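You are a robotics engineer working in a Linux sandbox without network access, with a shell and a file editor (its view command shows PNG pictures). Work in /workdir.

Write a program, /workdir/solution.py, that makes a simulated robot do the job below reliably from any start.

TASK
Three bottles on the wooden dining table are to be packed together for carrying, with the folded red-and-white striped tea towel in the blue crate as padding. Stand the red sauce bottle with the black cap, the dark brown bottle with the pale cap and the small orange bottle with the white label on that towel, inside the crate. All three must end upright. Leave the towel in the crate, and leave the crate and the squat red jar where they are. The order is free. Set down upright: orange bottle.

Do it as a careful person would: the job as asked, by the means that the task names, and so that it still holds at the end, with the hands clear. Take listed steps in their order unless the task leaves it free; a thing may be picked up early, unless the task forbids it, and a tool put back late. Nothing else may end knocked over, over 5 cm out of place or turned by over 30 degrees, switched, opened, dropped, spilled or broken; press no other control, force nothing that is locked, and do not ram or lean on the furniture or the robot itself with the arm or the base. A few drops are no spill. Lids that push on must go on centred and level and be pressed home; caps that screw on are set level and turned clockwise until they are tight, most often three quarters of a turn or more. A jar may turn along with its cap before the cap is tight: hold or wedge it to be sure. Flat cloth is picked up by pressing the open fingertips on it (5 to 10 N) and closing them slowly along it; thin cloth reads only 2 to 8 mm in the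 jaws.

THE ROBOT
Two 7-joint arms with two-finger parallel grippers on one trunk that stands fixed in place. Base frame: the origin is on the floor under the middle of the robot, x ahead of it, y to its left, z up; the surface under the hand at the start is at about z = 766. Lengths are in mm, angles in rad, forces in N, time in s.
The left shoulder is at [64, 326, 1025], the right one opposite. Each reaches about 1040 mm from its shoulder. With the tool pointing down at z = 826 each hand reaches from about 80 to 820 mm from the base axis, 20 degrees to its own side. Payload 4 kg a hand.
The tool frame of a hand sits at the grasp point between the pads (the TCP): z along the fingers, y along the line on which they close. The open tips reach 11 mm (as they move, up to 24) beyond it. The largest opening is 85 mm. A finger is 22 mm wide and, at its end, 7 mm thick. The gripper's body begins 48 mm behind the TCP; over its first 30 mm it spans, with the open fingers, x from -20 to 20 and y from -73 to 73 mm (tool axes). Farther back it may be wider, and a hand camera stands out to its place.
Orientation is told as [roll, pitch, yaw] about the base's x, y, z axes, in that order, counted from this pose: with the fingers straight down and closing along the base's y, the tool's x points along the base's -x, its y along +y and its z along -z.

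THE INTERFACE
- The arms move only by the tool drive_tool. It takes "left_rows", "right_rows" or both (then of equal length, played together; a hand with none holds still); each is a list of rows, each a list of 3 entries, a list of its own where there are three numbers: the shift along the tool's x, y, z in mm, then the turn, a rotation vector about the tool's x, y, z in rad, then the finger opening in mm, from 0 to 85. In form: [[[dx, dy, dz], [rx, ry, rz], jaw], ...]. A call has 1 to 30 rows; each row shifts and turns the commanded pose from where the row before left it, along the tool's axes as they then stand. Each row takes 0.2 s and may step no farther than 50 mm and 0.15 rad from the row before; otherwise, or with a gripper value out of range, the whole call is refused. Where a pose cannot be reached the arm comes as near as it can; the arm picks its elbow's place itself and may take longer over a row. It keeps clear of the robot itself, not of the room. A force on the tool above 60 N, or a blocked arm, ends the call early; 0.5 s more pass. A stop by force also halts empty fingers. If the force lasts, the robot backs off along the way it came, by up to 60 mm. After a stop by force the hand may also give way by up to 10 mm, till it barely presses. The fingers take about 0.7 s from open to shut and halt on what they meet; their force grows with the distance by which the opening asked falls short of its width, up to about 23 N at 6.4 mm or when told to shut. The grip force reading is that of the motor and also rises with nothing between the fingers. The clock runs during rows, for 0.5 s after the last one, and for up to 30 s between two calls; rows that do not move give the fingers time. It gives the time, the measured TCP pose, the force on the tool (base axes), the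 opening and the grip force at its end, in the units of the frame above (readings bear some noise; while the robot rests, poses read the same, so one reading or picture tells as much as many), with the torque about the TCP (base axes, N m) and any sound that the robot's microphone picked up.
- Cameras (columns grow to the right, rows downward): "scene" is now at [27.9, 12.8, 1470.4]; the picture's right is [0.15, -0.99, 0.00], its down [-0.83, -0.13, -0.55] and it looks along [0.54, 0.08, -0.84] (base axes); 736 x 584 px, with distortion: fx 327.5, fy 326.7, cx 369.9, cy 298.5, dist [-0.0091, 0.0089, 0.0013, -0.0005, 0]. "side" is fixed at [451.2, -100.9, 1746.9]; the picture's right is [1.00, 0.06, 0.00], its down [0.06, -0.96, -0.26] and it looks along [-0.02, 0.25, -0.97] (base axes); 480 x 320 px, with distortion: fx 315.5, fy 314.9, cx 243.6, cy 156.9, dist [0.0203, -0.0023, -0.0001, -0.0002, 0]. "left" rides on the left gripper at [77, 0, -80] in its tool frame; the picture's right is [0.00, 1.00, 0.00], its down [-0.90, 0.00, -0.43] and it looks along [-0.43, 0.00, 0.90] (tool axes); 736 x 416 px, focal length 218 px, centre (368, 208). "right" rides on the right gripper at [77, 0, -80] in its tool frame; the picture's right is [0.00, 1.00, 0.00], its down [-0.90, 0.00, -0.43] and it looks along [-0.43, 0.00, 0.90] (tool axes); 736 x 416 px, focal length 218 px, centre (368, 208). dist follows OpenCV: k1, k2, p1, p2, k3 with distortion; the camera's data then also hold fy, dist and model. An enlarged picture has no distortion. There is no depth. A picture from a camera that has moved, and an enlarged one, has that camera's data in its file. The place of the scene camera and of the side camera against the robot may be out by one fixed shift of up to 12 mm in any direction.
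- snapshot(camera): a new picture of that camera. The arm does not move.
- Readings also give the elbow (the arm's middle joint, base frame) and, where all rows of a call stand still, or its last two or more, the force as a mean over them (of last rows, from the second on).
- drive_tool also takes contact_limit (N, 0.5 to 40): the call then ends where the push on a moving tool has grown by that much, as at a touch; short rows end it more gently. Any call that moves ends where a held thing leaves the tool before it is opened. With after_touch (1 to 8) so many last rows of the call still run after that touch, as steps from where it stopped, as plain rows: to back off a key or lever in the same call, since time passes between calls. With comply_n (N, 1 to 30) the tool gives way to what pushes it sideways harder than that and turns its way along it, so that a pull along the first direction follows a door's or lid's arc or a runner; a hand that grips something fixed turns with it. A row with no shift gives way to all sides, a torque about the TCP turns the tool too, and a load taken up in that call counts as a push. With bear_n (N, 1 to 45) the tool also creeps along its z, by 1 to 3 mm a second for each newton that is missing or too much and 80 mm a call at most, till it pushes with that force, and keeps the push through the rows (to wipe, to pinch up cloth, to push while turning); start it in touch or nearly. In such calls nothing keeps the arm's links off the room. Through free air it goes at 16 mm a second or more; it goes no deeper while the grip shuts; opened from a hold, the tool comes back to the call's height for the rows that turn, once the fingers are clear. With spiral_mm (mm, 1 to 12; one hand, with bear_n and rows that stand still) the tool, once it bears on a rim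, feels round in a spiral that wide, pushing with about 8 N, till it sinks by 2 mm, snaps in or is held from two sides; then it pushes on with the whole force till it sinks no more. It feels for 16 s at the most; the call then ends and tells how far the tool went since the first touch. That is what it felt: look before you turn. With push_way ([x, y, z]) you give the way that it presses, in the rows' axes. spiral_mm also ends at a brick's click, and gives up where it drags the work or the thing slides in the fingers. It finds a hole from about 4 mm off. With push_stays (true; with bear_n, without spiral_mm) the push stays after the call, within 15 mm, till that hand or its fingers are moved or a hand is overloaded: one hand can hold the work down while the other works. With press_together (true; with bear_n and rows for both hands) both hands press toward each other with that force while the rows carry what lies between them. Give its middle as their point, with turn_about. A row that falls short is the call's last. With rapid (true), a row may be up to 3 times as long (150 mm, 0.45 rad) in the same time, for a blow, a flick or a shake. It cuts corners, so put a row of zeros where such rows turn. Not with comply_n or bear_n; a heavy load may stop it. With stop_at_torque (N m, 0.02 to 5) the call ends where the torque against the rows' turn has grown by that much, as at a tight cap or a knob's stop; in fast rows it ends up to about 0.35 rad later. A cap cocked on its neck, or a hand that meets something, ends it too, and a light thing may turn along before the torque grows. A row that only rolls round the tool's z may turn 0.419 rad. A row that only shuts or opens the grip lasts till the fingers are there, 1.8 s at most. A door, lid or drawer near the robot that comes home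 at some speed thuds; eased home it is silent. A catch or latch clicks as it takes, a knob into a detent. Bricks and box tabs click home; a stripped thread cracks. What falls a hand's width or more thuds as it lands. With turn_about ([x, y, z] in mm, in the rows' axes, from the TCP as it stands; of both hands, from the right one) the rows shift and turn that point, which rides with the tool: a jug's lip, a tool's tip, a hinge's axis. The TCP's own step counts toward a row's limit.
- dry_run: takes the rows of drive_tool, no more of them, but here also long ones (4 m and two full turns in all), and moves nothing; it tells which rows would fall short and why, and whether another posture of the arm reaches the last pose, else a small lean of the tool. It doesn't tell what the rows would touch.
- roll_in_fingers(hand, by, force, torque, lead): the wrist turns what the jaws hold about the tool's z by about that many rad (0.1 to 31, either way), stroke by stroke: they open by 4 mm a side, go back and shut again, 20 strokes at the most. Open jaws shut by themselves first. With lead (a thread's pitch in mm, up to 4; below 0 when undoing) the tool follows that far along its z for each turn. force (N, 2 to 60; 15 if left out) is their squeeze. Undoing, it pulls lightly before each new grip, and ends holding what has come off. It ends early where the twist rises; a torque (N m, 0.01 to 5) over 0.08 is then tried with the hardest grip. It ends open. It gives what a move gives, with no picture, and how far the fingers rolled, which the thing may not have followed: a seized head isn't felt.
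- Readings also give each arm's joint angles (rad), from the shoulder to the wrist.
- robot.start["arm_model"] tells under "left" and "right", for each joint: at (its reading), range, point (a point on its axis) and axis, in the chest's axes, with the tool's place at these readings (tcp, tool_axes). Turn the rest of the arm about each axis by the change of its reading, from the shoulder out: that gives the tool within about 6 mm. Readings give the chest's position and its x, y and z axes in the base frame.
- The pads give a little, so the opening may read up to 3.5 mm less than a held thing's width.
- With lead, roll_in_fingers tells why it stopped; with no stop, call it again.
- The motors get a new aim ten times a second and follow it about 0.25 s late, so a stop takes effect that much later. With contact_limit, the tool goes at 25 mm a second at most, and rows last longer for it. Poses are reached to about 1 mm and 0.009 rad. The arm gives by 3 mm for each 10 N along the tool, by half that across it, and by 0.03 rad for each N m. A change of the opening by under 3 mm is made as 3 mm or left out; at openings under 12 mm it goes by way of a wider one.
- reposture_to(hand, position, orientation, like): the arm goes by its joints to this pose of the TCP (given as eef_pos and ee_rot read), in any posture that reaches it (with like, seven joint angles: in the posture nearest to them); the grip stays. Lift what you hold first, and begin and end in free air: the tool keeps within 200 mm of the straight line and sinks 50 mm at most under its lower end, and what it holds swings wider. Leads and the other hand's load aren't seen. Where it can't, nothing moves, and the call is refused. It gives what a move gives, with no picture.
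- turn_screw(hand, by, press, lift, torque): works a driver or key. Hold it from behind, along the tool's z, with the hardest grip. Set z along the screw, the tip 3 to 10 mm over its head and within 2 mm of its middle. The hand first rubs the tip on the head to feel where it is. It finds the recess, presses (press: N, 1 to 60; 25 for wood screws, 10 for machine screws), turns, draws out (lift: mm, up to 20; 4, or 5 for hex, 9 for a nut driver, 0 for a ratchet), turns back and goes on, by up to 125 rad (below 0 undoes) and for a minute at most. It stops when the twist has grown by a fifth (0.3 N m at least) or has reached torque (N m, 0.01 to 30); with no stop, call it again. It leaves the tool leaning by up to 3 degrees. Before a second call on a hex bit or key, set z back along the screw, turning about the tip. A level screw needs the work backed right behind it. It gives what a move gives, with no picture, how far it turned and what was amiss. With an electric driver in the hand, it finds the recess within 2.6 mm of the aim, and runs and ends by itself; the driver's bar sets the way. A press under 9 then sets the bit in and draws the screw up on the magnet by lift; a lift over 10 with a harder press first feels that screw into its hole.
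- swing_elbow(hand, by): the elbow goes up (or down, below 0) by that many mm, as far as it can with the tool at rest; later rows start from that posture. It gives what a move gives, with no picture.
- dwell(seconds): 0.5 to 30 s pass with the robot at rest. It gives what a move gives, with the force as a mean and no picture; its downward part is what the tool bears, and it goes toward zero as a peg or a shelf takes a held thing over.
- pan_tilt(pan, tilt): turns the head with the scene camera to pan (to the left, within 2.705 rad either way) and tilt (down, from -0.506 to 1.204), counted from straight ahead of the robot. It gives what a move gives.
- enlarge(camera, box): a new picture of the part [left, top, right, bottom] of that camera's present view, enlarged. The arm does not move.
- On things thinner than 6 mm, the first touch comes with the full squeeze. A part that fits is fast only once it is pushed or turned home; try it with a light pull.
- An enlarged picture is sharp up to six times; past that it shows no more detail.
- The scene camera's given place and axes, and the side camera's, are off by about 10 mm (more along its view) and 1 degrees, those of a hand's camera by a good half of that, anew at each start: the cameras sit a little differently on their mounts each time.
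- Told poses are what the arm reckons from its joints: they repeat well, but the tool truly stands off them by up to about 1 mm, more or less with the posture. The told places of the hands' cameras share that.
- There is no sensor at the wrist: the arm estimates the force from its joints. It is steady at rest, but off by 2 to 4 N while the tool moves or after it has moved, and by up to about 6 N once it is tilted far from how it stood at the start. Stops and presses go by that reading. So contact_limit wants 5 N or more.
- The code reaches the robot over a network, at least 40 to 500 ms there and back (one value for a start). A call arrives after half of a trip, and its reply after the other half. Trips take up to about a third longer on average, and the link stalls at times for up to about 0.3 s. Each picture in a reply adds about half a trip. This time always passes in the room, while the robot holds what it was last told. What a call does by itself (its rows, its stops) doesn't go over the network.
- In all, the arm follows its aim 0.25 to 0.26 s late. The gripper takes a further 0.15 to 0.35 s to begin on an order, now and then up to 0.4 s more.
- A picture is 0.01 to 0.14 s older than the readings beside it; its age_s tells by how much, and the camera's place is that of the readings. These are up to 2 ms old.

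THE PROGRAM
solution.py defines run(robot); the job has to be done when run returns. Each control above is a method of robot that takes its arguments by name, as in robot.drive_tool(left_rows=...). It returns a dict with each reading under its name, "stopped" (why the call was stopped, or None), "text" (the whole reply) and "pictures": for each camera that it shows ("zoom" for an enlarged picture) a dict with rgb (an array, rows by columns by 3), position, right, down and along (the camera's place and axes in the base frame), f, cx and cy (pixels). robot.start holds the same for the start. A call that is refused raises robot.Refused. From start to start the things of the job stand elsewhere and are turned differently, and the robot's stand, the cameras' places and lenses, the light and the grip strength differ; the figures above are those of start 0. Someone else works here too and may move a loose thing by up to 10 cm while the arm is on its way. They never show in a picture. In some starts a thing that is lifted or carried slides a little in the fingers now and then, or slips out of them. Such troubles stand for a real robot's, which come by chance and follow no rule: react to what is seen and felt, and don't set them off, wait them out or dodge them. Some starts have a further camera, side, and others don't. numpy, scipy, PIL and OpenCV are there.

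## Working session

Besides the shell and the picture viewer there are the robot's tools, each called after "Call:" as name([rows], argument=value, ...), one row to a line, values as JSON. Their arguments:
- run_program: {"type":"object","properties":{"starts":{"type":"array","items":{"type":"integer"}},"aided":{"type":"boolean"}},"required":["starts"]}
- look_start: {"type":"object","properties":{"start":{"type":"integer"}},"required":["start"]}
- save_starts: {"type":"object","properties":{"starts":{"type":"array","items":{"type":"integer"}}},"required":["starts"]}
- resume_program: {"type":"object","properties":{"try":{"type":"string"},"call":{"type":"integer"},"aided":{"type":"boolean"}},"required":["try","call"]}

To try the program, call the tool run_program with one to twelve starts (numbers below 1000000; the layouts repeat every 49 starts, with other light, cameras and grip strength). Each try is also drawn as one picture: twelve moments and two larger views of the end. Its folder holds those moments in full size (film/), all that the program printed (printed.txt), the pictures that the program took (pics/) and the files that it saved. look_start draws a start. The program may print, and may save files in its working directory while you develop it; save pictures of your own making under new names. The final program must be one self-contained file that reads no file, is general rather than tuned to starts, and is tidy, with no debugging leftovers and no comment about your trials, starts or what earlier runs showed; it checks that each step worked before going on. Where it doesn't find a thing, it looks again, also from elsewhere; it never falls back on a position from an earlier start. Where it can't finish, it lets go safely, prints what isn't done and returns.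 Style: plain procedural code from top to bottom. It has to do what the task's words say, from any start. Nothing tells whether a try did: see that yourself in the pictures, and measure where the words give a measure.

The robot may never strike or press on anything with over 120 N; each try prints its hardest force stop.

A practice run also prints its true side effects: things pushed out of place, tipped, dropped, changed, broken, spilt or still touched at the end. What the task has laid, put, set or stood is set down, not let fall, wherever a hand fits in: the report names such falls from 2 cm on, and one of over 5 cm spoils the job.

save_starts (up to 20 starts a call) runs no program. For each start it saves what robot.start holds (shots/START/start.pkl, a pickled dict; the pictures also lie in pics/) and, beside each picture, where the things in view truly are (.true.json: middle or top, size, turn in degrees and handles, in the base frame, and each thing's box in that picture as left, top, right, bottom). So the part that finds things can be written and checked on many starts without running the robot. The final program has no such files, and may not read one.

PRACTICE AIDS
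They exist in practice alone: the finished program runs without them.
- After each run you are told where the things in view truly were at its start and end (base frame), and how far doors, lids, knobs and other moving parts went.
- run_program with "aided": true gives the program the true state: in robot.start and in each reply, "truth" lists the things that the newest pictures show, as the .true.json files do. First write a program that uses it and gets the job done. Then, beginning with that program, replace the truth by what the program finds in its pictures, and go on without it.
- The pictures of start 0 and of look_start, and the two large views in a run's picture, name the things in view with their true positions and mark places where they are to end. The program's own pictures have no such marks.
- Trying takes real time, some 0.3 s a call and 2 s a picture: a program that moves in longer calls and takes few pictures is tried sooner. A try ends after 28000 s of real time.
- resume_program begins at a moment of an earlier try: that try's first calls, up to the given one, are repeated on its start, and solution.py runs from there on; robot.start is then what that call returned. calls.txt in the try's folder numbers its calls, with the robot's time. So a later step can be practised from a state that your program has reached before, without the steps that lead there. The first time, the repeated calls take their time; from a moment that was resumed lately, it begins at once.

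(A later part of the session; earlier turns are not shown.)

```bash
cd /workdir && cat tools/mont.py && python3 -c "
import pickle,glob
for f in sorted(glob.glob('runs/*/pics.pkl')):
    try:
        P=pickle.load(open(f,'rb'))
        print(f,len(P),' '.join(p['tag'][:3] for p in P)[:200])
    except Exception as e: print(f,e)
"; ls shots/0 shots/0/pics
```

```text
import pickle,sys,cv2,numpy as np
cam=sys.argv[1]; ss=[int(x) for x in sys.argv[3:]]
ims=[]
for s in ss:
    d=pickle.load(open(f'shots/{s}/start.pkl','rb'))
    im=d['pictures'][cam]['rgb'][:,:,::-1].copy()
    cv2.putText(im,str(s),(5,20),0,0.7,(0,255,255),2)
    ims.append(im)
n=3
while len(ims)%n: ims.append(np.zeros_like(ims[0]))
cv2.imwrite(sys.argv[2],np.vstack([np.hstack(ims[i:i+n]) for i in range(0,len(ims),n)]))
runs/004_start0/pics.pkl 20 sur hov pre at shu ove up hov pre at shu ove up hov pre at shu ove up end
runs/004_start1/pics.pkl 20 sur hov pre at shu ove up hov pre at shu ove up hov pre at shu ove up end
runs/004_start2/pics.pkl 20 sur hov pre at shu ove up hov pre at shu ove up hov pre at shu ove up end
runs/004_start3/pics.pkl 20 sur hov pre at shu ove up hov pre at shu ove up hov pre at shu ove up end
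runs/007_start16/pics.pkl 30 cal cal cal cal sur hov pre at hov pre at hel ove up hov pre at hov pre at hel ove up hov pre at hel ove up end
runs/007_start36/pics.pkl 27 cal cal cal cal sur hov pre at hov pre at hel ove up hov pre at hel ove up hov pre at hel ove up end
runs/007_start5/pics.pkl 24 cal cal cal cal sur hov pre at hel ove up hov pre at hel ove up hov pre at hel ove up end
runs/009_start2/pics.pkl 26 sur cal cal cal cal cal cal hov pre at hel ove up hov pre at hel ove up hov pre at hel ove up end
runs/010_start11/pics.pkl 29 sur cal cal cal cal cal cal hov pre at hov pre at hel ove up hov pre at hel ove up hov pre at hel ove up end
runs/010_start29/pics.pkl 26 sur cal cal cal cal cal cal hov pre at hel ove up hov pre at hel ove up hov pre at hel ove up end
runs/010_start3/pics.pkl 26 sur cal cal cal cal cal cal hov pre at hel ove up hov pre at hel ove up hov pre at hel ove up end
runs/010_start31/pics.pkl 29 sur cal cal cal cal cal cal hov pre at hel ove up hov pre at hel ove up hov pre at hov pre at hel ove up end
runs/010_start33/pics.pkl 26 sur cal cal cal cal cal cal hov pre at hel ove up hov pre at hel ove up hov pre at hel ove up end
runs/010_start37/pics.pkl 26 sur cal cal cal cal cal cal hov pre at hel ove up hov pre at hel ove up hov pre at hel ove up end
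runs/010_start4/pics.pkl 35 sur cal cal cal cal cal cal hov pre at hel ove up hov pre at hov pre at hov pre at hel ove up hov pre at hov pre at hel ove up end
runs/010_start5/pics.pkl 26 sur cal cal cal cal cal cal hov pre at hel ove up hov pre at hel ove up hov pre at hel ove up end
shots/0:
pics
start.pkl

shots/0/pics:
000_left.json
000_left.png
000_left.true.json
000_right.json
000_right.png
000_right.true.json
000_scene.json
000_scene.png
000_scene.true.json
000_side.json
000_side.png
000_side.true.json
```

```bash
cd /workdir && cat > tools/sheet.py <<'E'
import pickle,sys,cv2,numpy as np,glob
# sheet.py out tag scale cols files...
out,tag,scale,cols=sys.argv[1],sys.argv[2],float(sys.argv[3]),int(sys.argv[4])
ims=[]
for f in sys.argv[5:]:
    for i,p in enumerate(pickle.load(open(f+'/pics.pkl','rb'))):
        if p['tag'] in tag.split(','):
            im=cv2.resize(p['rgb'][:,:,::-1],None,fx=scale,fy=scale,interpolation=cv2.INTER_AREA)
            cv2.putText(im,f.split('/')[-1][4:]+f':{i}',(3,14),0,0.45,(0,255,255),1)
            ims.append(im)
H=max(i.shape[0] for i in ims); W=max(i.shape[1] for i in ims)
ims=[cv2.copyMakeBorder(i,0,H-i.shape[0],0,W-i.shape[1],0) for i in ims]
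while len(ims)%cols: ims.append(np.zeros_like(ims[0]))
cv2.imwrite(out,np.vstack([np.hstack(ims[i:i+cols]) for i in range(0,len(ims),cols)]))
E
python3 tools/sheet.py view/m1.png survey 0.8 3 runs/010_start{3,4,5,11,29,31}
python3 tools/sheet.py view/m2.png pre 0.5 4 runs/010_start{3,5,11,29,33,37} runs/009_start2
```

```text
(no output)
```

View /workdir/view/m1.png

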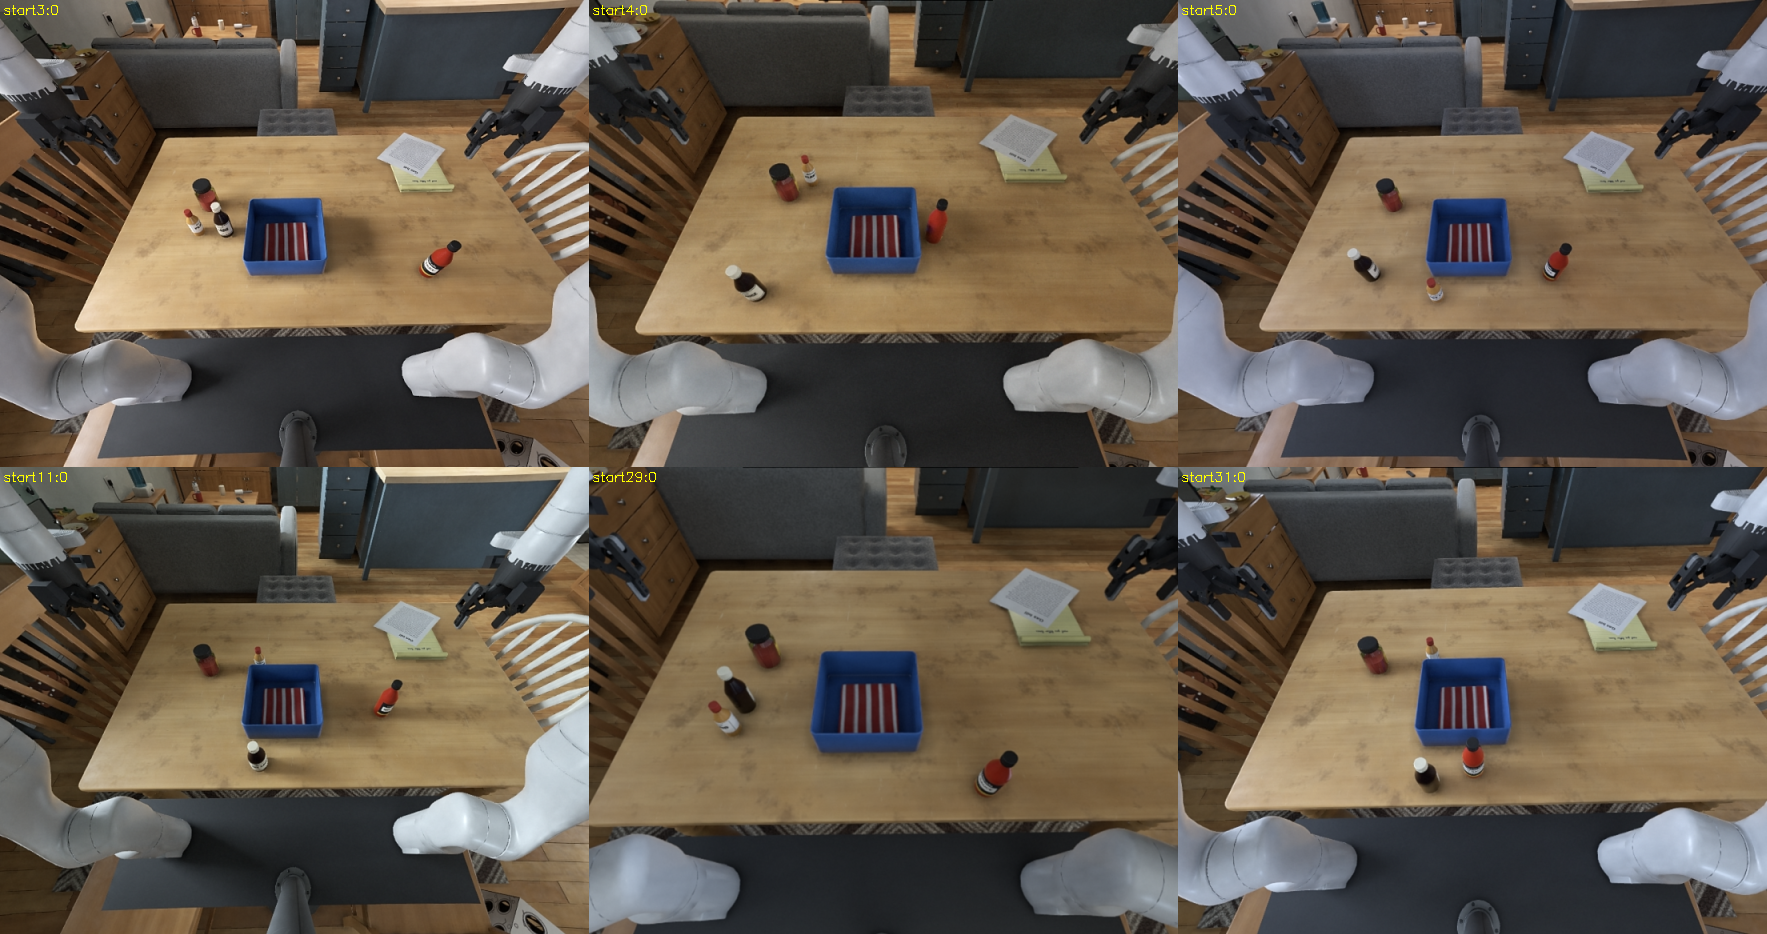

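View /workdir/view/m2.png

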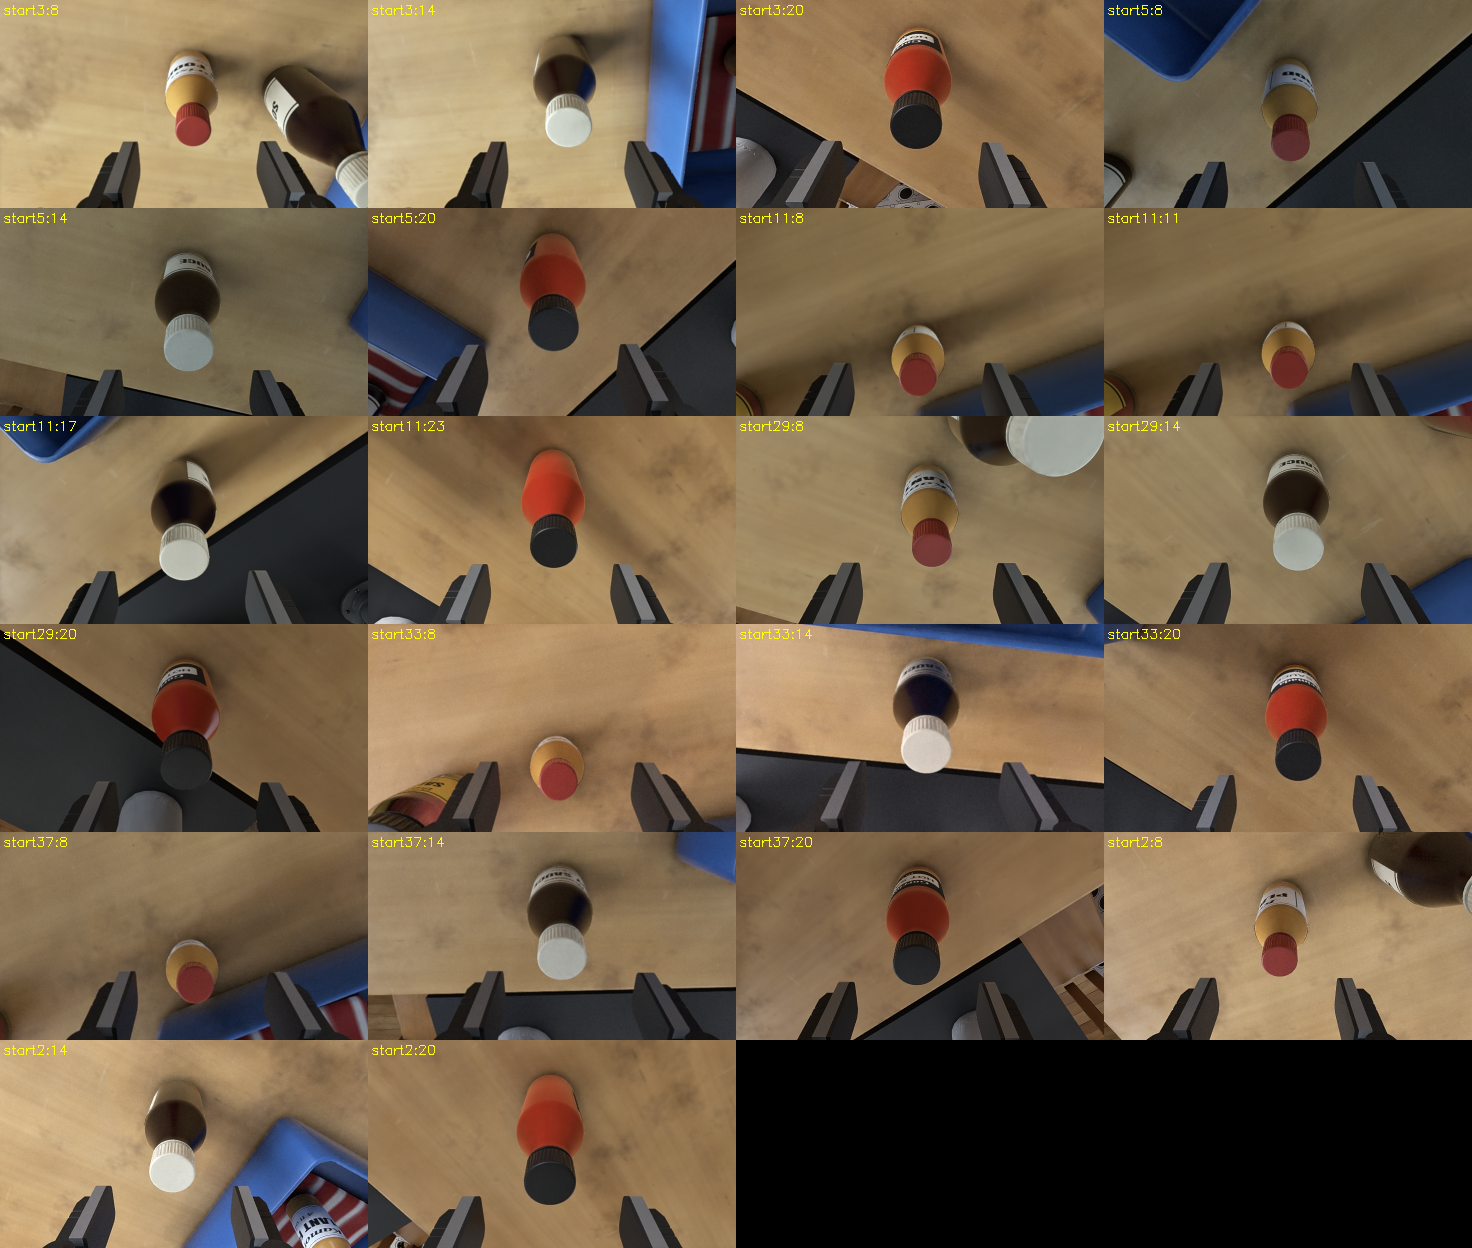

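```bash
cd /workdir && python3 tools/sheet.py view/m1.png cal 0.4 6 runs/010_start{3,4,5,11,29,31,33,37} runs/009_start2
python3 tools/sheet.py view/m2.png held,over,up 0.5 5 runs/010_start{3,5,29}
```

```text
(no output)
```

View /workdir/view/m1.png

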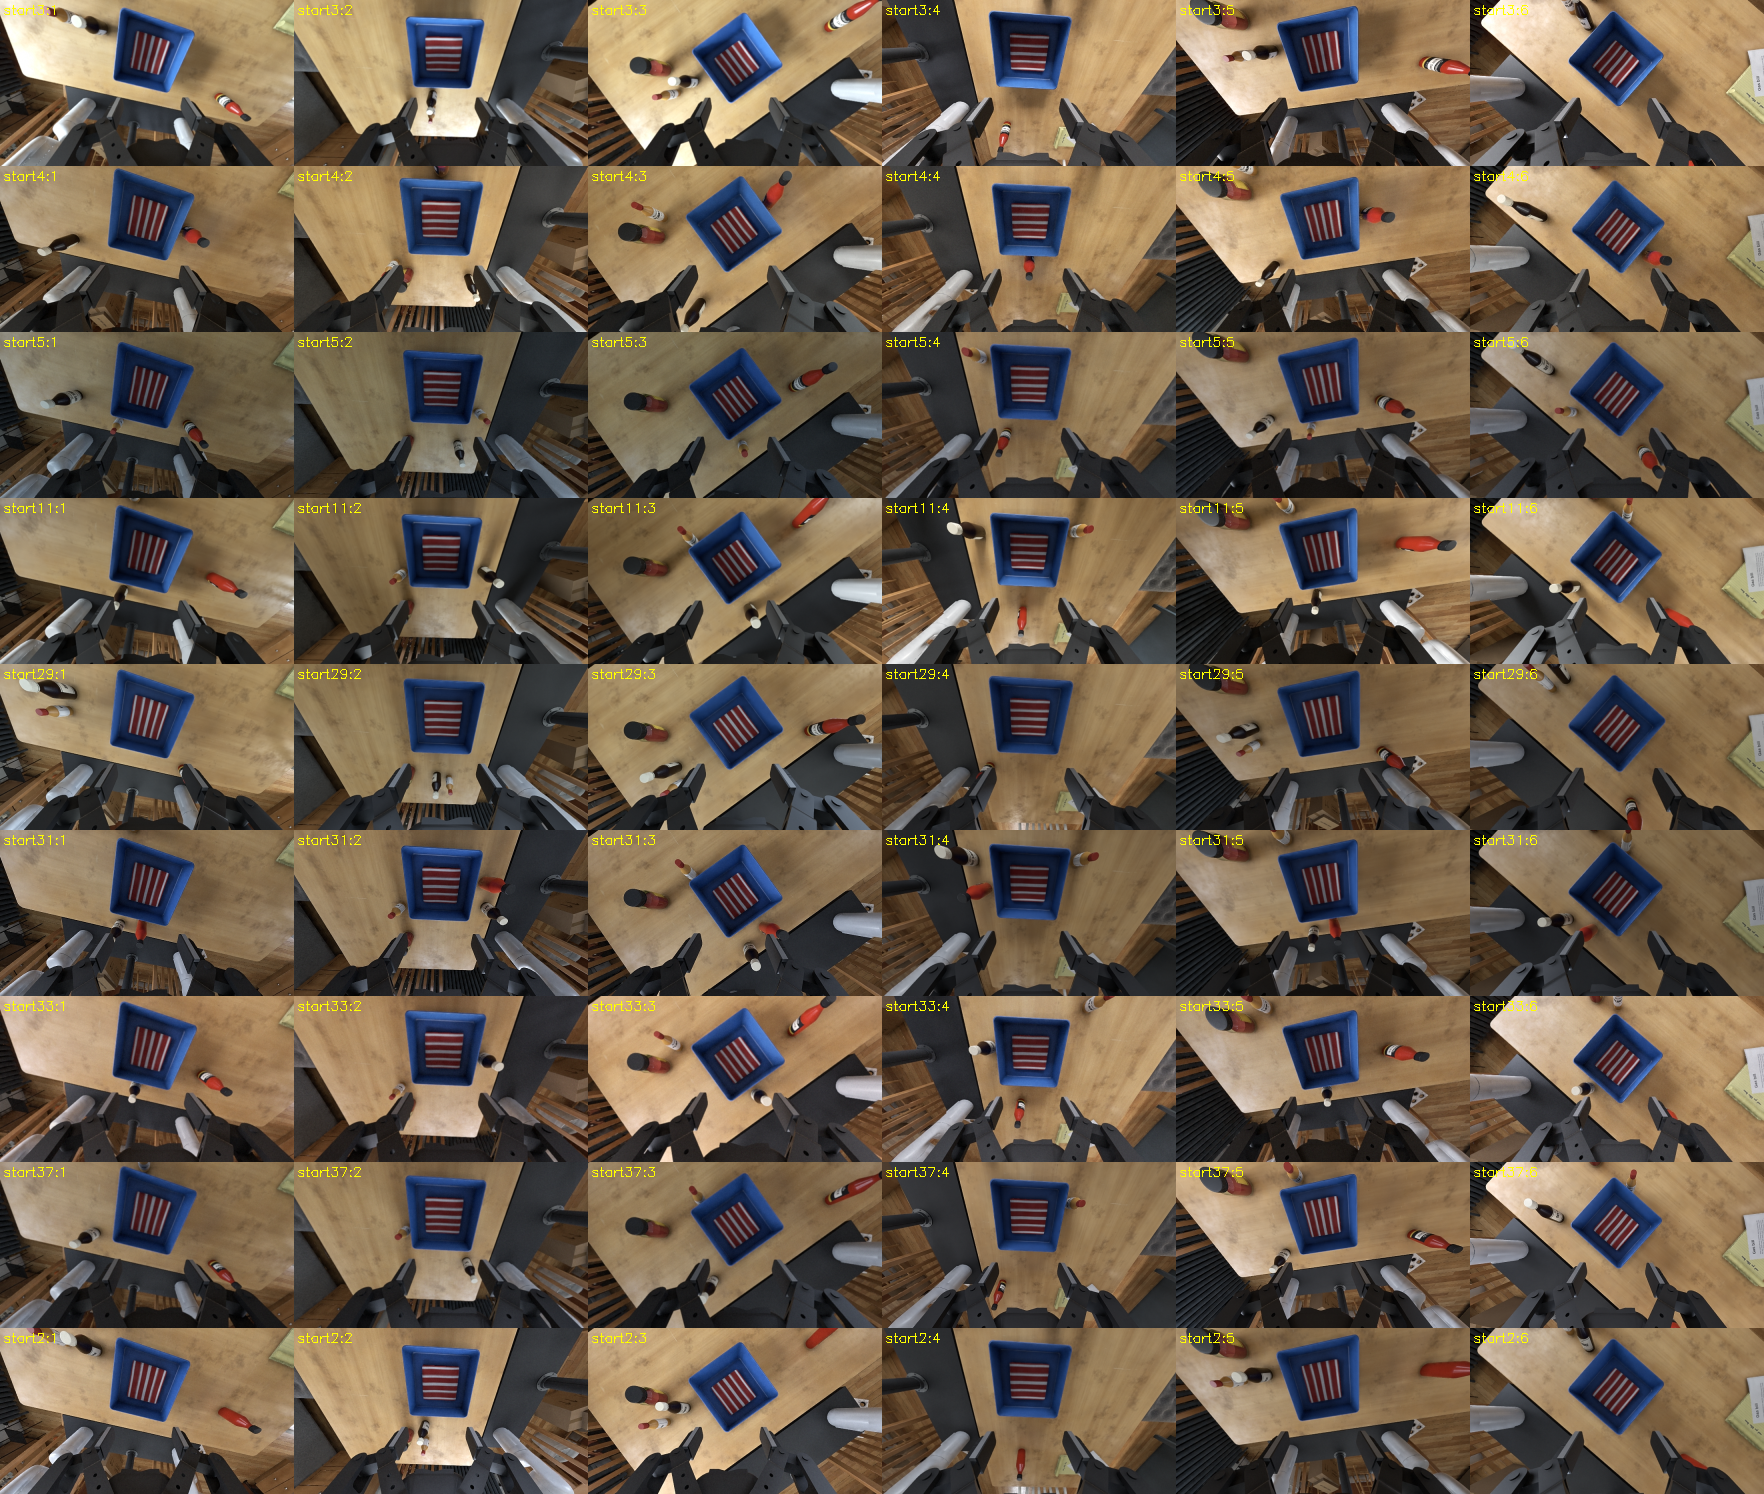

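View /workdir/view/m2.png

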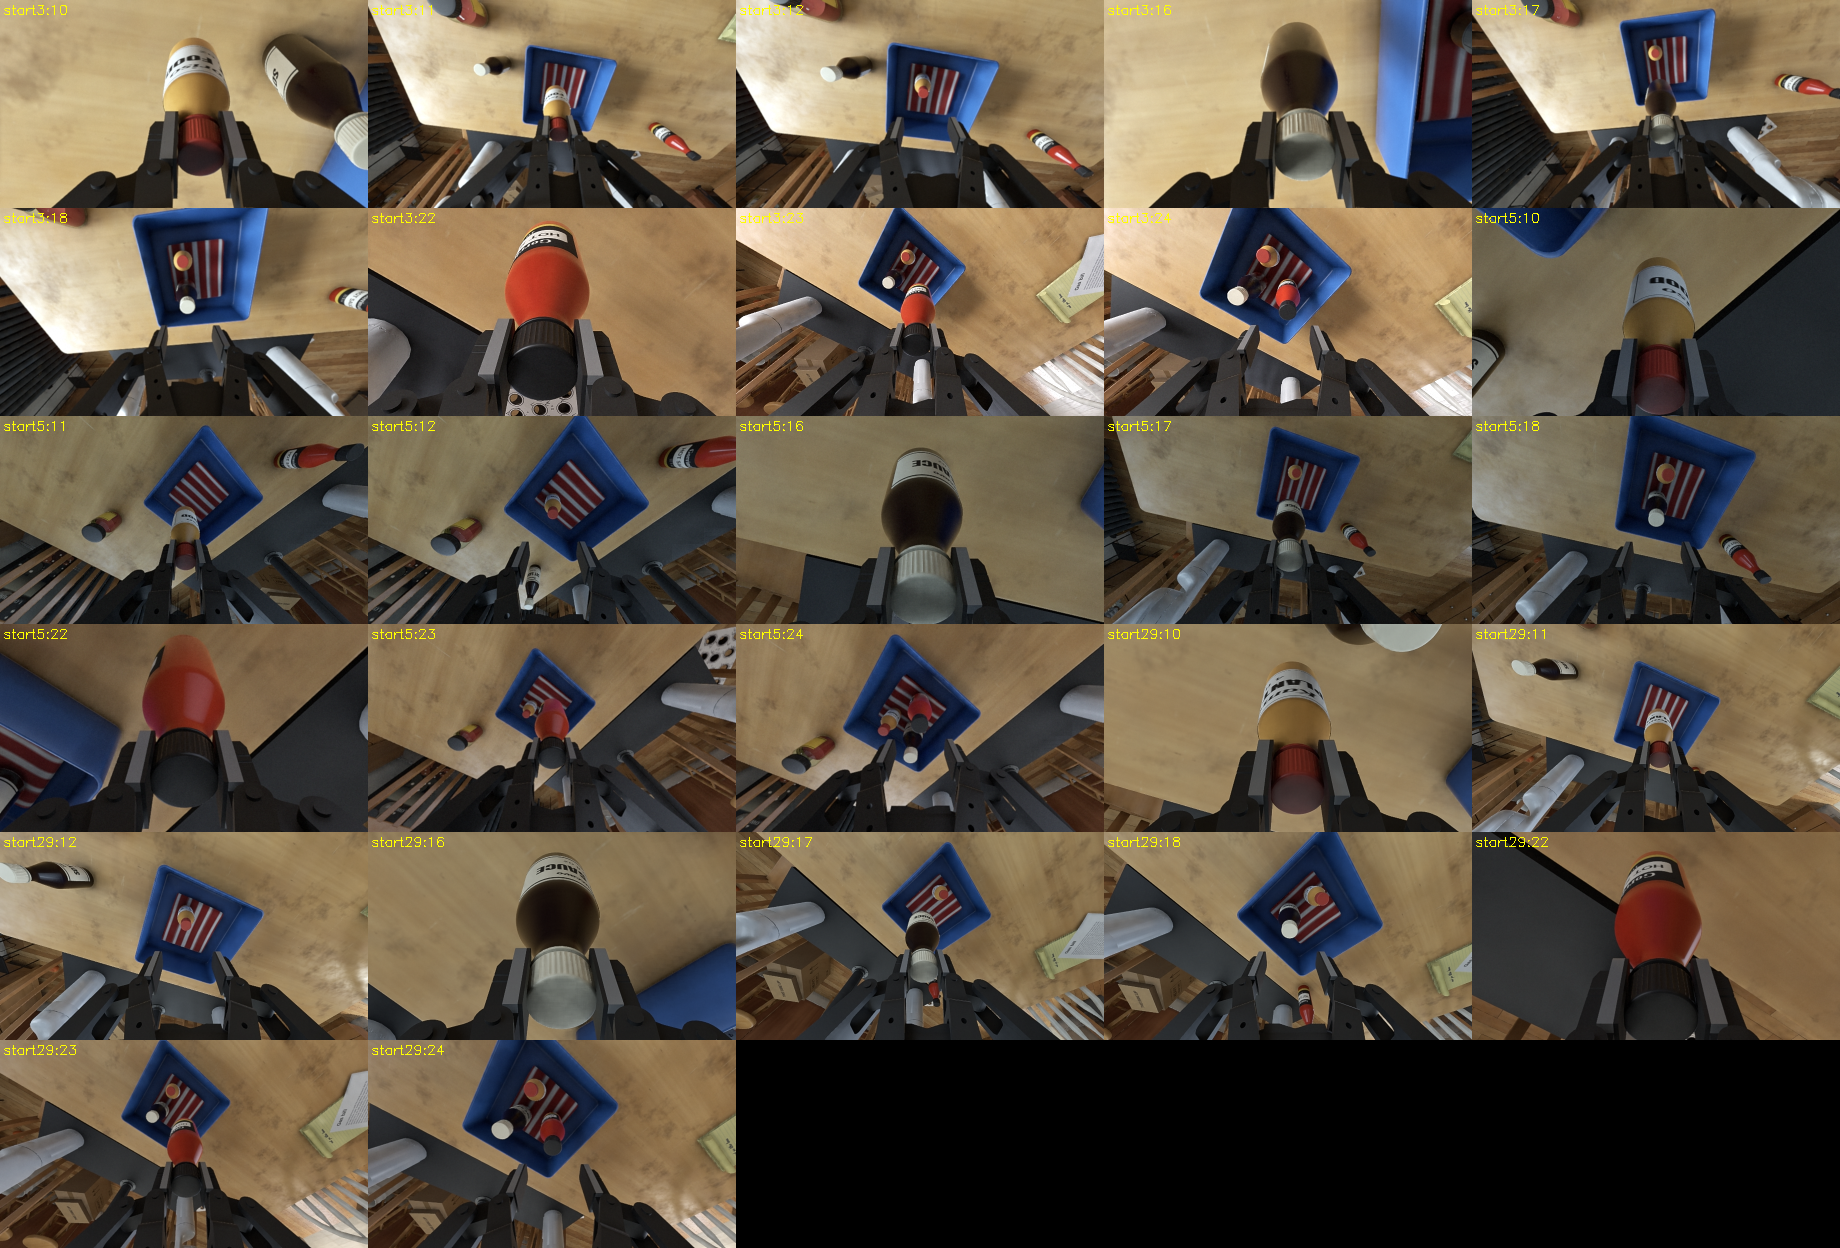

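```bash
mkdir -p /workdir/dev && cd /workdir && cat > dev/geo.py <<'E'
import cv2
import numpy as np
from scipy.optimize import least_squares
from scipy.spatial.transform import Rotation

TABLE = 766.0
CRATE_HALF, CRATE_CORNER, CRATE_HEIGHT = 125.0, 20.0, 100.0

def make_view(picture):
    rgb = np.ascontiguousarray(picture['rgb'])
    f, cx, cy = picture['f'], picture['cx'], picture['cy']
    if picture.get('dist') is not None:
        lens = np.array([[f, 0, cx], [0, picture.get('fy', f), cy], [0, 0, 1]])
        ideal = np.array([[f, 0, cx], [0, f, cy], [0, 0, 1]])
        rgb = cv2.undistort(rgb, lens, np.array(picture['dist'], float), None, ideal)
    axes = np.array([picture['right'], picture['down'], picture['along']], float)
    return {'rgb': rgb.astype(np.float32), 'f': f, 'centre': np.array([cx, cy]),
            'position': np.array(picture['position'], float), 'axes': axes}

def corrected(view, error):
    return dict(view, position=view['position'] + error[:3] @ view['axes'],
                axes=Rotation.from_rotvec(error[3:6]).as_matrix() @ view['axes'])

def project(view, points):
    local = (points - view['position']) @ view['axes'].T
    return view['centre'] + view['f'] * local[..., :2] / np.maximum(local[..., 2:], 1.0)

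def on_plane(view, pixels, z):
    flat = (pixels - view['centre']) / view['f']
    rays = flat @ view['axes'][:2] + view['axes'][2]
    reach = (z - view['position'][2]) / np.minimum(rays[..., 2:], -1e-3)
    return (view['position'] + rays * reach)[..., :2]

def sample(image, pixels):
    flat = pixels.reshape(-1, 2).astype(np.float32)
    count = len(flat)
    flat = np.resize(flat, (-(-count // 1000), 1000, 2))
    values = cv2.remap(image, flat, None, cv2.INTER_LINEAR, borderValue=(np.nan,) * 4)
    return values.reshape((-1,) + image.shape[2:])[:count].reshape(pixels.shape[:-1] + image.shape[2:])

def turned(points, angle):
    c, s = np.cos(angle), np.sin(angle)
    return points @ np.array([[c, s], [-s, c]])

def box_distance(points, box, half, corner=0.0):
    q = np.abs(turned(points - box[:2], -box[2])) - (half - corner)
    return np.linalg.norm(np.maximum(q, 0), axis=-1) + np.minimum(q.max(axis=-1), 0) - corner

def crate_outline(view):
    log = np.log(cv2.GaussianBlur(view['rgb'], (0, 0), 1.0) + 8)
    blue = ((log[..., 2] - log[..., 0] > 0.55) & (log[..., 2] - log[..., 1] > 0.25)).astype(np.uint8)
    blue = cv2.morphologyEx(blue, cv2.MORPH_OPEN, np.ones((3, 3), np.uint8))
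    contours = cv2.findContours(blue, cv2.RETR_EXTERNAL, cv2.CHAIN_APPROX_NONE)[0]
    points = max(contours, key=cv2.contourArea)[:, 0].astype(float)
    along = np.roll(points, -4, 0) - np.roll(points, 4, 0)
    normals = along[:, ::-1] * [-1, 1] / np.maximum(np.linalg.norm(along, axis=1, keepdims=True), 1)
    steps = np.arange(-3, 5.01, 0.25)
    blueness = cv2.GaussianBlur(view['rgb'][..., 2] - view['rgb'][..., 0], (0, 0), 0.7)
    profile = sample(blueness, points[:, None] + normals[:, None] * steps[:, None])
    fall = np.maximum(profile[:, :-2] - profile[:, 2:], 0) ** 3 + 1e-6
    edge = points + normals * (fall @ steps[1:-1] / fall.sum(1))[:, None]
    return edge[np.isfinite(edge).all(1)][::3]
E
cat > dev/t_cal.py <<'E'
import sys,pickle,glob; sys.path.insert(0,'dev')
from geo import *
np.set_printoptions(precision=2,suppress=True,linewidth=170)
def res(v,px,crate,half,corner,bh):
    a=box_distance(on_plane(v,px,TABLE+100),crate,half,corner)
    b=box_distance(on_plane(v,px,TABLE),crate,bh,corner)
    return np.minimum(a,b)
for f in sorted(glob.glob('runs/009*/pics.pkl')+glob.glob('runs/010*/pics.pkl')):
    P=pickle.load(open(f,'rb'))
    for h in('left','right'):
        V=[make_view(p) for p in P if p['tag']=='cal' and p['cam']==h]
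        O=[crate_outline(v) for v in V]
        t=[t for t in P[0]['truth'] if 'crate' in t['name']][0]
        def fun(x,free):
            half=x[9] if free else 125; corner=x[10]
            r=[res(corrected(v,x[3:9]),o,x[:3],half,corner,half) for v,o in zip(V,O)]
            return np.concatenate(r+[x[3:6]/5,x[6:9]/0.01,[(x[9]-125)*.01]])
        for free in (0,):
            s=least_squares(fun,[470,30,0,0,0,0,0,0,0,125,20],loss='soft_l1',f_scale=1,args=(free,),x_scale=[1,1,.01,1,1,1,.01,.01,.01,1,1])
            x=s.x
            print(f[5:17],h[0],x[:2]-t['centre'][:2],'%.2f'%np.degrees(x[2]),x[3:6],np.degrees(x[6:9]),x[9:],'med %.2f'%np.median(abs(s.fun)),len(s.fun))
E
python3 dev/t_cal.py
```

```text
009_start2/p l [-0.22  0.14] 0.42 [  4.64  -0.23 -21.79] [ 0.54 -0.37  0.43] [125.    15.59] med 0.16 610
009_start2/p r [-0.26  0.14] 0.90 [-1.5   0.39  3.1 ] [ 0.38 -0.53  0.64] [125.    15.37] med 0.24 645
010_start11/ l [-0.15 -0.48] 0.64 [-0.56 -1.52 -3.97] [ 0.14 -0.69  0.63] [125.    16.04] med 0.14 632
010_start11/ r [0.19 0.39] -0.46 [ -0.98  -0.35 -11.77] [ 0.74 -0.32 -0.45] [125.   15.7] med 0.16 617
010_start29/ l [ 0.69 -0.04] -0.38 [-3.52  2.34 -0.96] [ 0.05  0.25 -0.23] [125.    15.49] med 0.14 640
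010_start29/ r [ 0.45 -0.3 ] -0.01 [-2.37  0.29  5.8 ] [ 0.08 -0.13  0.25] [125.    15.37] med 0.22 647
010_start3/p l [-0.11  0.26] -0.06 [ -7.06   1.5  -15.48] [ 0.77  0.13 -0.15] [125.    16.17] med 0.22 613
010_start3/p r [-0.94  1.03] -1.11 [2.16 6.11 1.42] [ 0.12  0.21 -0.5 ] [125.    15.75] med 0.26 643
010_start31/ l [-0.6 -0.6] 0.30 [ 1.89 -2.56 -1.56] [-0.06 -0.06  0.82] [125.    15.55] med 0.13 638
010_start31/ r [-0.27  0.48] -0.39 [ 0.51  1.28 -2.68] [ 0.18 -0.32 -0.13] [125.    15.69] med 0.11 629
010_start33/ l [-0.21  0.93] -0.00 [-6.14  7.3  -1.48] [-0.39  0.45  0.18] [125.  16.] med 0.18 634
010_start33/ r [-0.19  0.69] 0.32 [ -2.63   0.71 -18.26] [-0.65  0.47  0.32] [125.   15.9] med 0.16 595
010_start37/ l [0.85 0.09] -0.19 [-8.4   3.49 -5.46] [0.66 0.11 0.34] [125.    15.46] med 0.19 634
010_start37/ r [-0.22 -0.37] 0.32 [  1.21   1.03 -12.39] [0.1  0.1  0.56] [125.    15.38] med 0.16 610
010_start4/p l [0.33 1.83] 0.98 [3.   5.75 6.8 ] [-0.25 -0.13  1.02] [125.    15.48] med 0.18 655
010_start4/p r [-0.01  1.29] 0.24 [-4.15 -2.18 -7.39] [ 0.2   0.1  -0.35] [125.    15.48] med 0.13 619
010_start5/p l [-0.22  0.18] -0.32 [-2.26 -3.68 -4.97] [-0.48 -0.1  -0.08] [125.    15.59] med 0.16 626
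010_start5/p r [-0.3   0.33] -0.45 [-0.65  7.59 -2.54] [ 0.32  0.15 -0.78] [125.    15.63] med 0.16 634
```

```bash
cd /workdir && cat > dev/t_cal.py <<'E'
import sys,pickle,glob; sys.path.insert(0,'dev')
from geo import *
np.set_printoptions(precision=2,suppress=True,linewidth=170)
def res(v,px,crate,half,corner,bh):
    a=box_distance(on_plane(v,px,TABLE+100),crate,half,corner)
    b=box_distance(on_plane(v,px,TABLE),crate,bh,corner)
    return np.minimum(a,b)
for f in sorted(glob.glob('runs/009*/pics.pkl')+glob.glob('runs/010*/pics.pkl')):
    P=pickle.load(open(f,'rb'))
    for h in('left','right'):
        PP=[p for p in P if p['tag']=='cal' and p['cam']==h]
        V=[make_view(p) for p in PP]
        O=[crate_outline(v) for v in V]
        t=[t for t in P[0]['truth'] if 'crate' in t['name']][0]
        def cv(v,x):
            v=corrected(v,x[3:9]); v['f']=v['f']*(1+x[9]); return v
        def fun(x):
            r=[res(cv(v,x),o,x[:3],125,15.7,125) for v,o in zip(V,O)]
            return np.concatenate(r+[x[3:6]/10,x[6:9]/0.02,[x[9]]])
        s=least_squares(fun,[470,30,0,0,0,0,0,0,0,0],loss='soft_l1',f_scale=1,x_scale=[1,1,.01,1,1,1,.01,.01,.01,.01])
        x=s.x
        print(f[5:17],h[0],x[:2]-t['centre'][:2],'%.2f'%np.degrees(x[2]),x[3:6],np.degrees(x[6:9]),'f %.3f'%x[9],'med %.2f'%np.median(abs(s.fun)),PP[0]['f'],PP[0]['cx'],PP[0]['cy'],PP[0].get('dist'),PP[0]['rgb'].shape)
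print(PP[0].keys())
E
python3 dev/t_cal.py
```

```text
009_start2/p l [-0.2   0.13] 0.54 [  4.71  -0.42 -19.16] [ 0.56 -0.4   0.55] f -0.009 med 0.12 218.0 368.0 208.0 None (416, 736, 3)
009_start2/p r [-0.25  0.17] 1.05 [-1.55  0.24  8.26] [ 0.37 -0.59  0.78] f -0.018 med 0.19 218.0 368.0 208.0 None (416, 736, 3)
010_start11/ l [-0.16 -0.48] 0.73 [-0.68 -1.44 -5.51] [ 0.14 -0.72  0.72] f 0.005 med 0.14 218.0 368.0 208.0 None (416, 736, 3)
010_start11/ r [0.2  0.41] -0.47 [-1.08 -0.61 -9.26] [ 0.77 -0.33 -0.47] f -0.009 med 0.14 218.0 368.0 208.0 None (416, 736, 3)
010_start29/ l [ 0.7  -0.05] -0.43 [-3.48  2.27  1.05] [ 0.05  0.27 -0.28] f -0.007 med 0.13 218.0 368.0 208.0 None (416, 736, 3)
010_start29/ r [ 0.46 -0.29] 0.06 [-2.43  0.22  8.78] [ 0.07 -0.15  0.31] f -0.010 med 0.17 218.0 368.0 208.0 None (416, 736, 3)
010_start3/p l [-0.1   0.26] -0.09 [ -7.07   1.43 -14.47] [ 0.78  0.14 -0.18] f -0.003 med 0.21 218.0 368.0 208.0 None (416, 736, 3)
010_start3/p r [-0.92  1.04] -1.09 [2.06 6.06 5.71] [ 0.11  0.19 -0.48] f -0.015 med 0.21 218.0 368.0 208.0 None (416, 736, 3)
010_start31/ l [-0.59 -0.61] 0.35 [ 1.95 -2.63 -0.74] [-0.05 -0.06  0.88] f -0.003 med 0.11 218.0 368.0 208.0 None (416, 736, 3)
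010_start31/ r [-0.27  0.48] -0.39 [ 0.46  1.25 -2.31] [ 0.18 -0.33 -0.13] f -0.001 med 0.11 218.0 368.0 208.0 None (416, 736, 3)
010_start33/ l [-0.21  0.93] 0.02 [-6.13  7.44 -1.78] [-0.4   0.44  0.2 ] f 0.001 med 0.18 218.0 368.0 208.0 None (416, 736, 3)
010_start33/ r [-0.17  0.7 ] 0.38 [ -2.65   0.57 -15.44] [-0.65  0.45  0.38] f -0.009 med 0.13 218.0 368.0 208.0 None (416, 736, 3)
010_start37/ l [0.85 0.09] -0.14 [-8.39  3.43 -4.67] [0.67 0.1  0.39] f -0.003 med 0.19 218.0 368.0 208.0 None (416, 736, 3)
010_start37/ r [-0.2  -0.36] 0.38 [ 1.23  0.83 -9.94] [0.12 0.08 0.61] f -0.008 med 0.15 218.0 368.0 208.0 None (416, 736, 3)
010_start4/p l [0.34 1.82] 1.08 [3.11 5.77 9.62] [-0.28 -0.14  1.11] f -0.010 med 0.15 218.0 368.0 208.0 None (416, 736, 3)
010_start4/p r [-0.   1.3] 0.19 [-4.22 -2.33 -5.93] [ 0.21  0.11 -0.4 ] f -0.005 med 0.13 218.0 368.0 208.0 None (416, 736, 3)
010_start5/p l [-0.22  0.17] -0.32 [-2.28 -3.74 -3.86] [-0.48 -0.11 -0.08] f -0.004 med 0.15 218.0 368.0 208.0 None (416, 736, 3)
010_start5/p r [-0.3   0.34] -0.50 [-0.72  7.49 -0.64] [ 0.32  0.16 -0.83] f -0.007 med 0.13 218.0 368.0 208.0 None (416, 736, 3)
dict_keys(['position', 'right', 'down', 'along', 'f', 'cx', 'cy', 'age_s', 'rgb', 'truth', 'tag', 'cam', 'name', 'state'])
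```

```bash
cd /workdir && cat >> dev/geo.py <<'E'

def outline_misfit(view, outline, crate):
    return np.minimum(*[box_distance(on_plane(view, outline, z), crate, CRATE_HALF, CRATE_CORNER)
                        for z in (TABLE, TABLE + CRATE_HEIGHT)])
E
sed -i 's/125.0, 20.0, 100.0/125.0, 16.0, 100.0/' dev/geo.py
cat > dev/mkdata.py <<'E'
import sys,pickle,glob; sys.path.insert(0,'dev')
from geo import *
np.set_printoptions(precision=2,suppress=True,linewidth=170)
D=[]
def scene_err(p,crate):
    v=make_view(p); o=crate_outline(v)
    s=least_squares(lambda x:np.concatenate([outline_misfit(corrected(v,x),o,crate),x[:3]/5,x[3:]/0.008]),np.zeros(6),loss='soft_l1',x_scale=[1,1,1,.01,.01,.01])
    return s.x,np.median(abs(s.fun))
for f in sorted(glob.glob('runs/009*/pics.pkl')+glob.glob('runs/010*/pics.pkl')):
    P=pickle.load(open(f,'rb')); E={}
    for h in('left','right'):
        V=[make_view(p) for p in P if p['tag']=='cal' and p['cam']==h]
        O=[crate_outline(v) for v in V]
        fun=lambda x:np.concatenate([outline_misfit(corrected(v,x[3:]),o,x[:3]) for v,o in zip(V,O)]+[x[3:6]/8,x[6:9]/0.01])
        E[h]=least_squares(fun,[470,30,0,0,0,0,0,0,0],loss='soft_l1',x_scale=[1,1,.01,1,1,1,.01,.01,.01]).x[3:]
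    E['scene'],m=scene_err(P[0],np.array([470,30,0.]))
    print(f,E['scene'][:3],np.degrees(E['scene'][3:]),m)
    for i,p in enumerate(P):
        p['err']=E[p['cam']]; p['id']=f.split('/')[1][4:]+f':{i}'; D.append(p)
for s in range(39):
    import json
    d=pickle.load(open(f'shots/{s}/start.pkl','rb')); p=dict(d['pictures']['scene'])
    t=json.load(open(f'shots/{s}/pics/000_scene.true.json'))
    if s==0: print(str(t)[:600])
    p['truth']=t if isinstance(t,list) else t.get('things',t); p['tag']='shot'; p['cam']='scene'; p['id']=f'shot{s}'; p['name']=None
    try: p['err'],m=scene_err(p,np.array([470,30,0.]))
    except Exception as e: print(s,e); continue
    D.append(p)
pickle.dump(D,open('dev/data.pkl','wb'))
print(D[0]['truth'])
E
python3 dev/mkdata.py
```

```text
runs/009_start2/pics.pkl [ 2.78 62.7   3.07] [-3.86 -0.99  0.14] 0.8030485818463262
runs/010_start11/pics.pkl [  2.22 121.29 -16.63] [-7.77 -0.94  0.18] 1.2490247171142812
runs/010_start29/pics.pkl [-2.3  48.31  7.79] [-3.64 -1.12 -0.43] 0.569180920317649
runs/010_start3/pics.pkl [-4.97 31.24  1.73] [-2.43 -0.73 -0.63] 0.6955902423581222
runs/010_start31/pics.pkl [-2.52 58.81 -1.05] [-4.04 -0.18 -0.82] 0.788038513541089
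runs/010_start33/pics.pkl [ 1.11 55.45  4.49] [-2.45 -0.38  0.11] 0.5056903481459045
runs/010_start37/pics.pkl [-1.51 49.58 -7.98] [-0.89 -0.68 -1.39] 0.4871751852690238
runs/010_start4/pics.pkl [-4.93 72.07 -2.4 ] [-3.95 -0.48 -0.02] 0.5342452926659007
runs/010_start5/pics.pkl [-6.79 30.89  1.24] [-2.64  0.49 -0.45] 0.466998419424165
{'time_s': 0.0, 'things': [{'name': 'hot sauce bottle', 'centre': [588.0, -167.0, 851.0], 'size': [52.0, 52.0, 170.0], 'yaw': 73.0, 'tilt': 0, 'foot_top_z': [766.0, 936.0], 'box': [463, 225, 498, 283]}, {'name': 'folded tea towel', 'centre': [470.0, 30.0, 778.0], 'size': [158.0, 164.0, 17.0], 'yaw': 90.0, 'tilt': 0, 'foot_top_z': [769.0, 787.0], 'box': [358, 270, 427, 328]}, {'name': 'soy sauce bottle', 'centre': [244.0, 242.0, 841.0], 'size': [52.0, 52.0, 150.0], 'yaw': -138.0, 'tilt': 0, 'foot_top_z': [766.0, 916.0], 'box': [262, 334, 297, 381]}, {'name': 'plant food bottle', 'centre': [650.
[{'name': 'hot sauce bottle', 'centre': [444.0, -413.0, 851.0], 'size': [52.0, 52.0, 170.0], 'yaw': -6.0, 'tilt': 0, 'foot_top_z': [766.0, 936.0]}, {'name': 'folded tea towel', 'centre': [470.0, 30.0, 778.0], 'size': [158.0, 164.0, 17.0], 'yaw': 90.0, 'tilt': 0, 'foot_top_z': [769.0, 787.0]}, {'name': 'soy sauce bottle', 'centre': [547.0, 262.0, 841.0], 'size': [52.0, 52.0, 150.0], 'yaw': -96.0, 'tilt': 0, 'foot_top_z': [766.0, 916.0]}, {'name': 'plant food bottle', 'centre': [544.0, 376.0, 826.0], 'size': [40.0, 40.0, 120.0], 'yaw': 180.0, 'tilt': 0, 'foot_top_z': [766.0, 886.0]}, {'name': 'jar', 'centre': [650.0, 330.0, 826.0], 'size': [72.0, 72.0, 120.0], 'yaw': 90.0, 'tilt': 0, 'foot_top_z': [766.0, 886.0]}, {'name': 'recycling crate', 'centre': [470.0, 30.0, 816.0], 'size': [250.0, 250.0, 100.0], 'yaw': 90.0, 'tilt': 0, 'foot_top_z': [766.0, 866.0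]}]
```

```bash
cd /workdir && cat > dev/t2.py <<'E'
import sys,pickle,glob; sys.path.insert(0,'dev')
from geo import *
np.set_printoptions(precision=2,suppress=True,linewidth=170)
D=pickle.load(open('dev/data.pkl','rb'))
ims=[]
for p in D:
    if p['tag']=='survey':
        v=make_view(p); o=crate_outline(v); crate=np.array([470,30,0.])
        def fun(x):
            w=corrected(v,x)
            return np.concatenate([np.min([box_distance(on_plane(w,o,TABLE+100*u),crate,125-x[6]*(1-u),16) for u in np.linspace(0,1,11)],0),x[:3]/5,x[3:6]/0.008])
        s=least_squares(fun,np.zeros(7),loss='soft_l1',x_scale=[1,1,1,.01,.01,.01,1])
        print(p['id'],s.x[:3],np.degrees(s.x[3:6]),s.x[6],np.median(abs(s.fun)))
        c=o.mean(0).astype(int); im=cv2.resize(v['rgb'].astype(np.uint8)[c[1]-75:c[1]+75,c[0]-75:c[0]+75,::-1],None,fx=3,fy=3)
        for q in o: cv2.circle(im,tuple(((q-c+75.5)*3).astype(int).tolist()),1,(0,255,0),-1)
        ims.append(im)
cv2.imwrite('view/z.png',np.hstack(ims[:4]))
E
python3 dev/t2.py
```

```text
start2:0 [7.97 1.87 7.06] [ 0.16 -0.58  0.18] 8.466214888656877 0.20096915508901247
start11:0 [  1.27  -8.49 -17.74] [ 0.63 -0.98 -0.01] 16.01896171427263 0.43794872379056216
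start29:0 [ 0.33  4.12 10.71] [-0.7  -0.92 -0.4 ] 5.7831045491226485 0.21657364683282765
start3:0 [-2.97  0.45  5.73] [-0.41 -0.58 -0.68] 4.879186046290682 0.3359759118345309
start31:0 [-1.77  2.04  1.64] [-0.28 -0.15 -0.86] 7.139629903660222 0.2758970534846412
start33:0 [4.14 8.87 7.86] [ 0.62 -0.14  0.17] 6.716535008072185 0.21740983582980888
start37:0 [-0.6  28.31 -5.46] [ 0.47 -0.63 -1.39] 3.5908033609989713 0.27402312993390865
start4:0 [-4.03  6.18  0.85] [ 0.38 -0.41 -0.04] 8.751001167863564 0.19169348321378266
start5:0 [-5.13  0.57  4.8 ] [-0.65  0.61 -0.49] 4.389435501298094 0.20370970740492567
```

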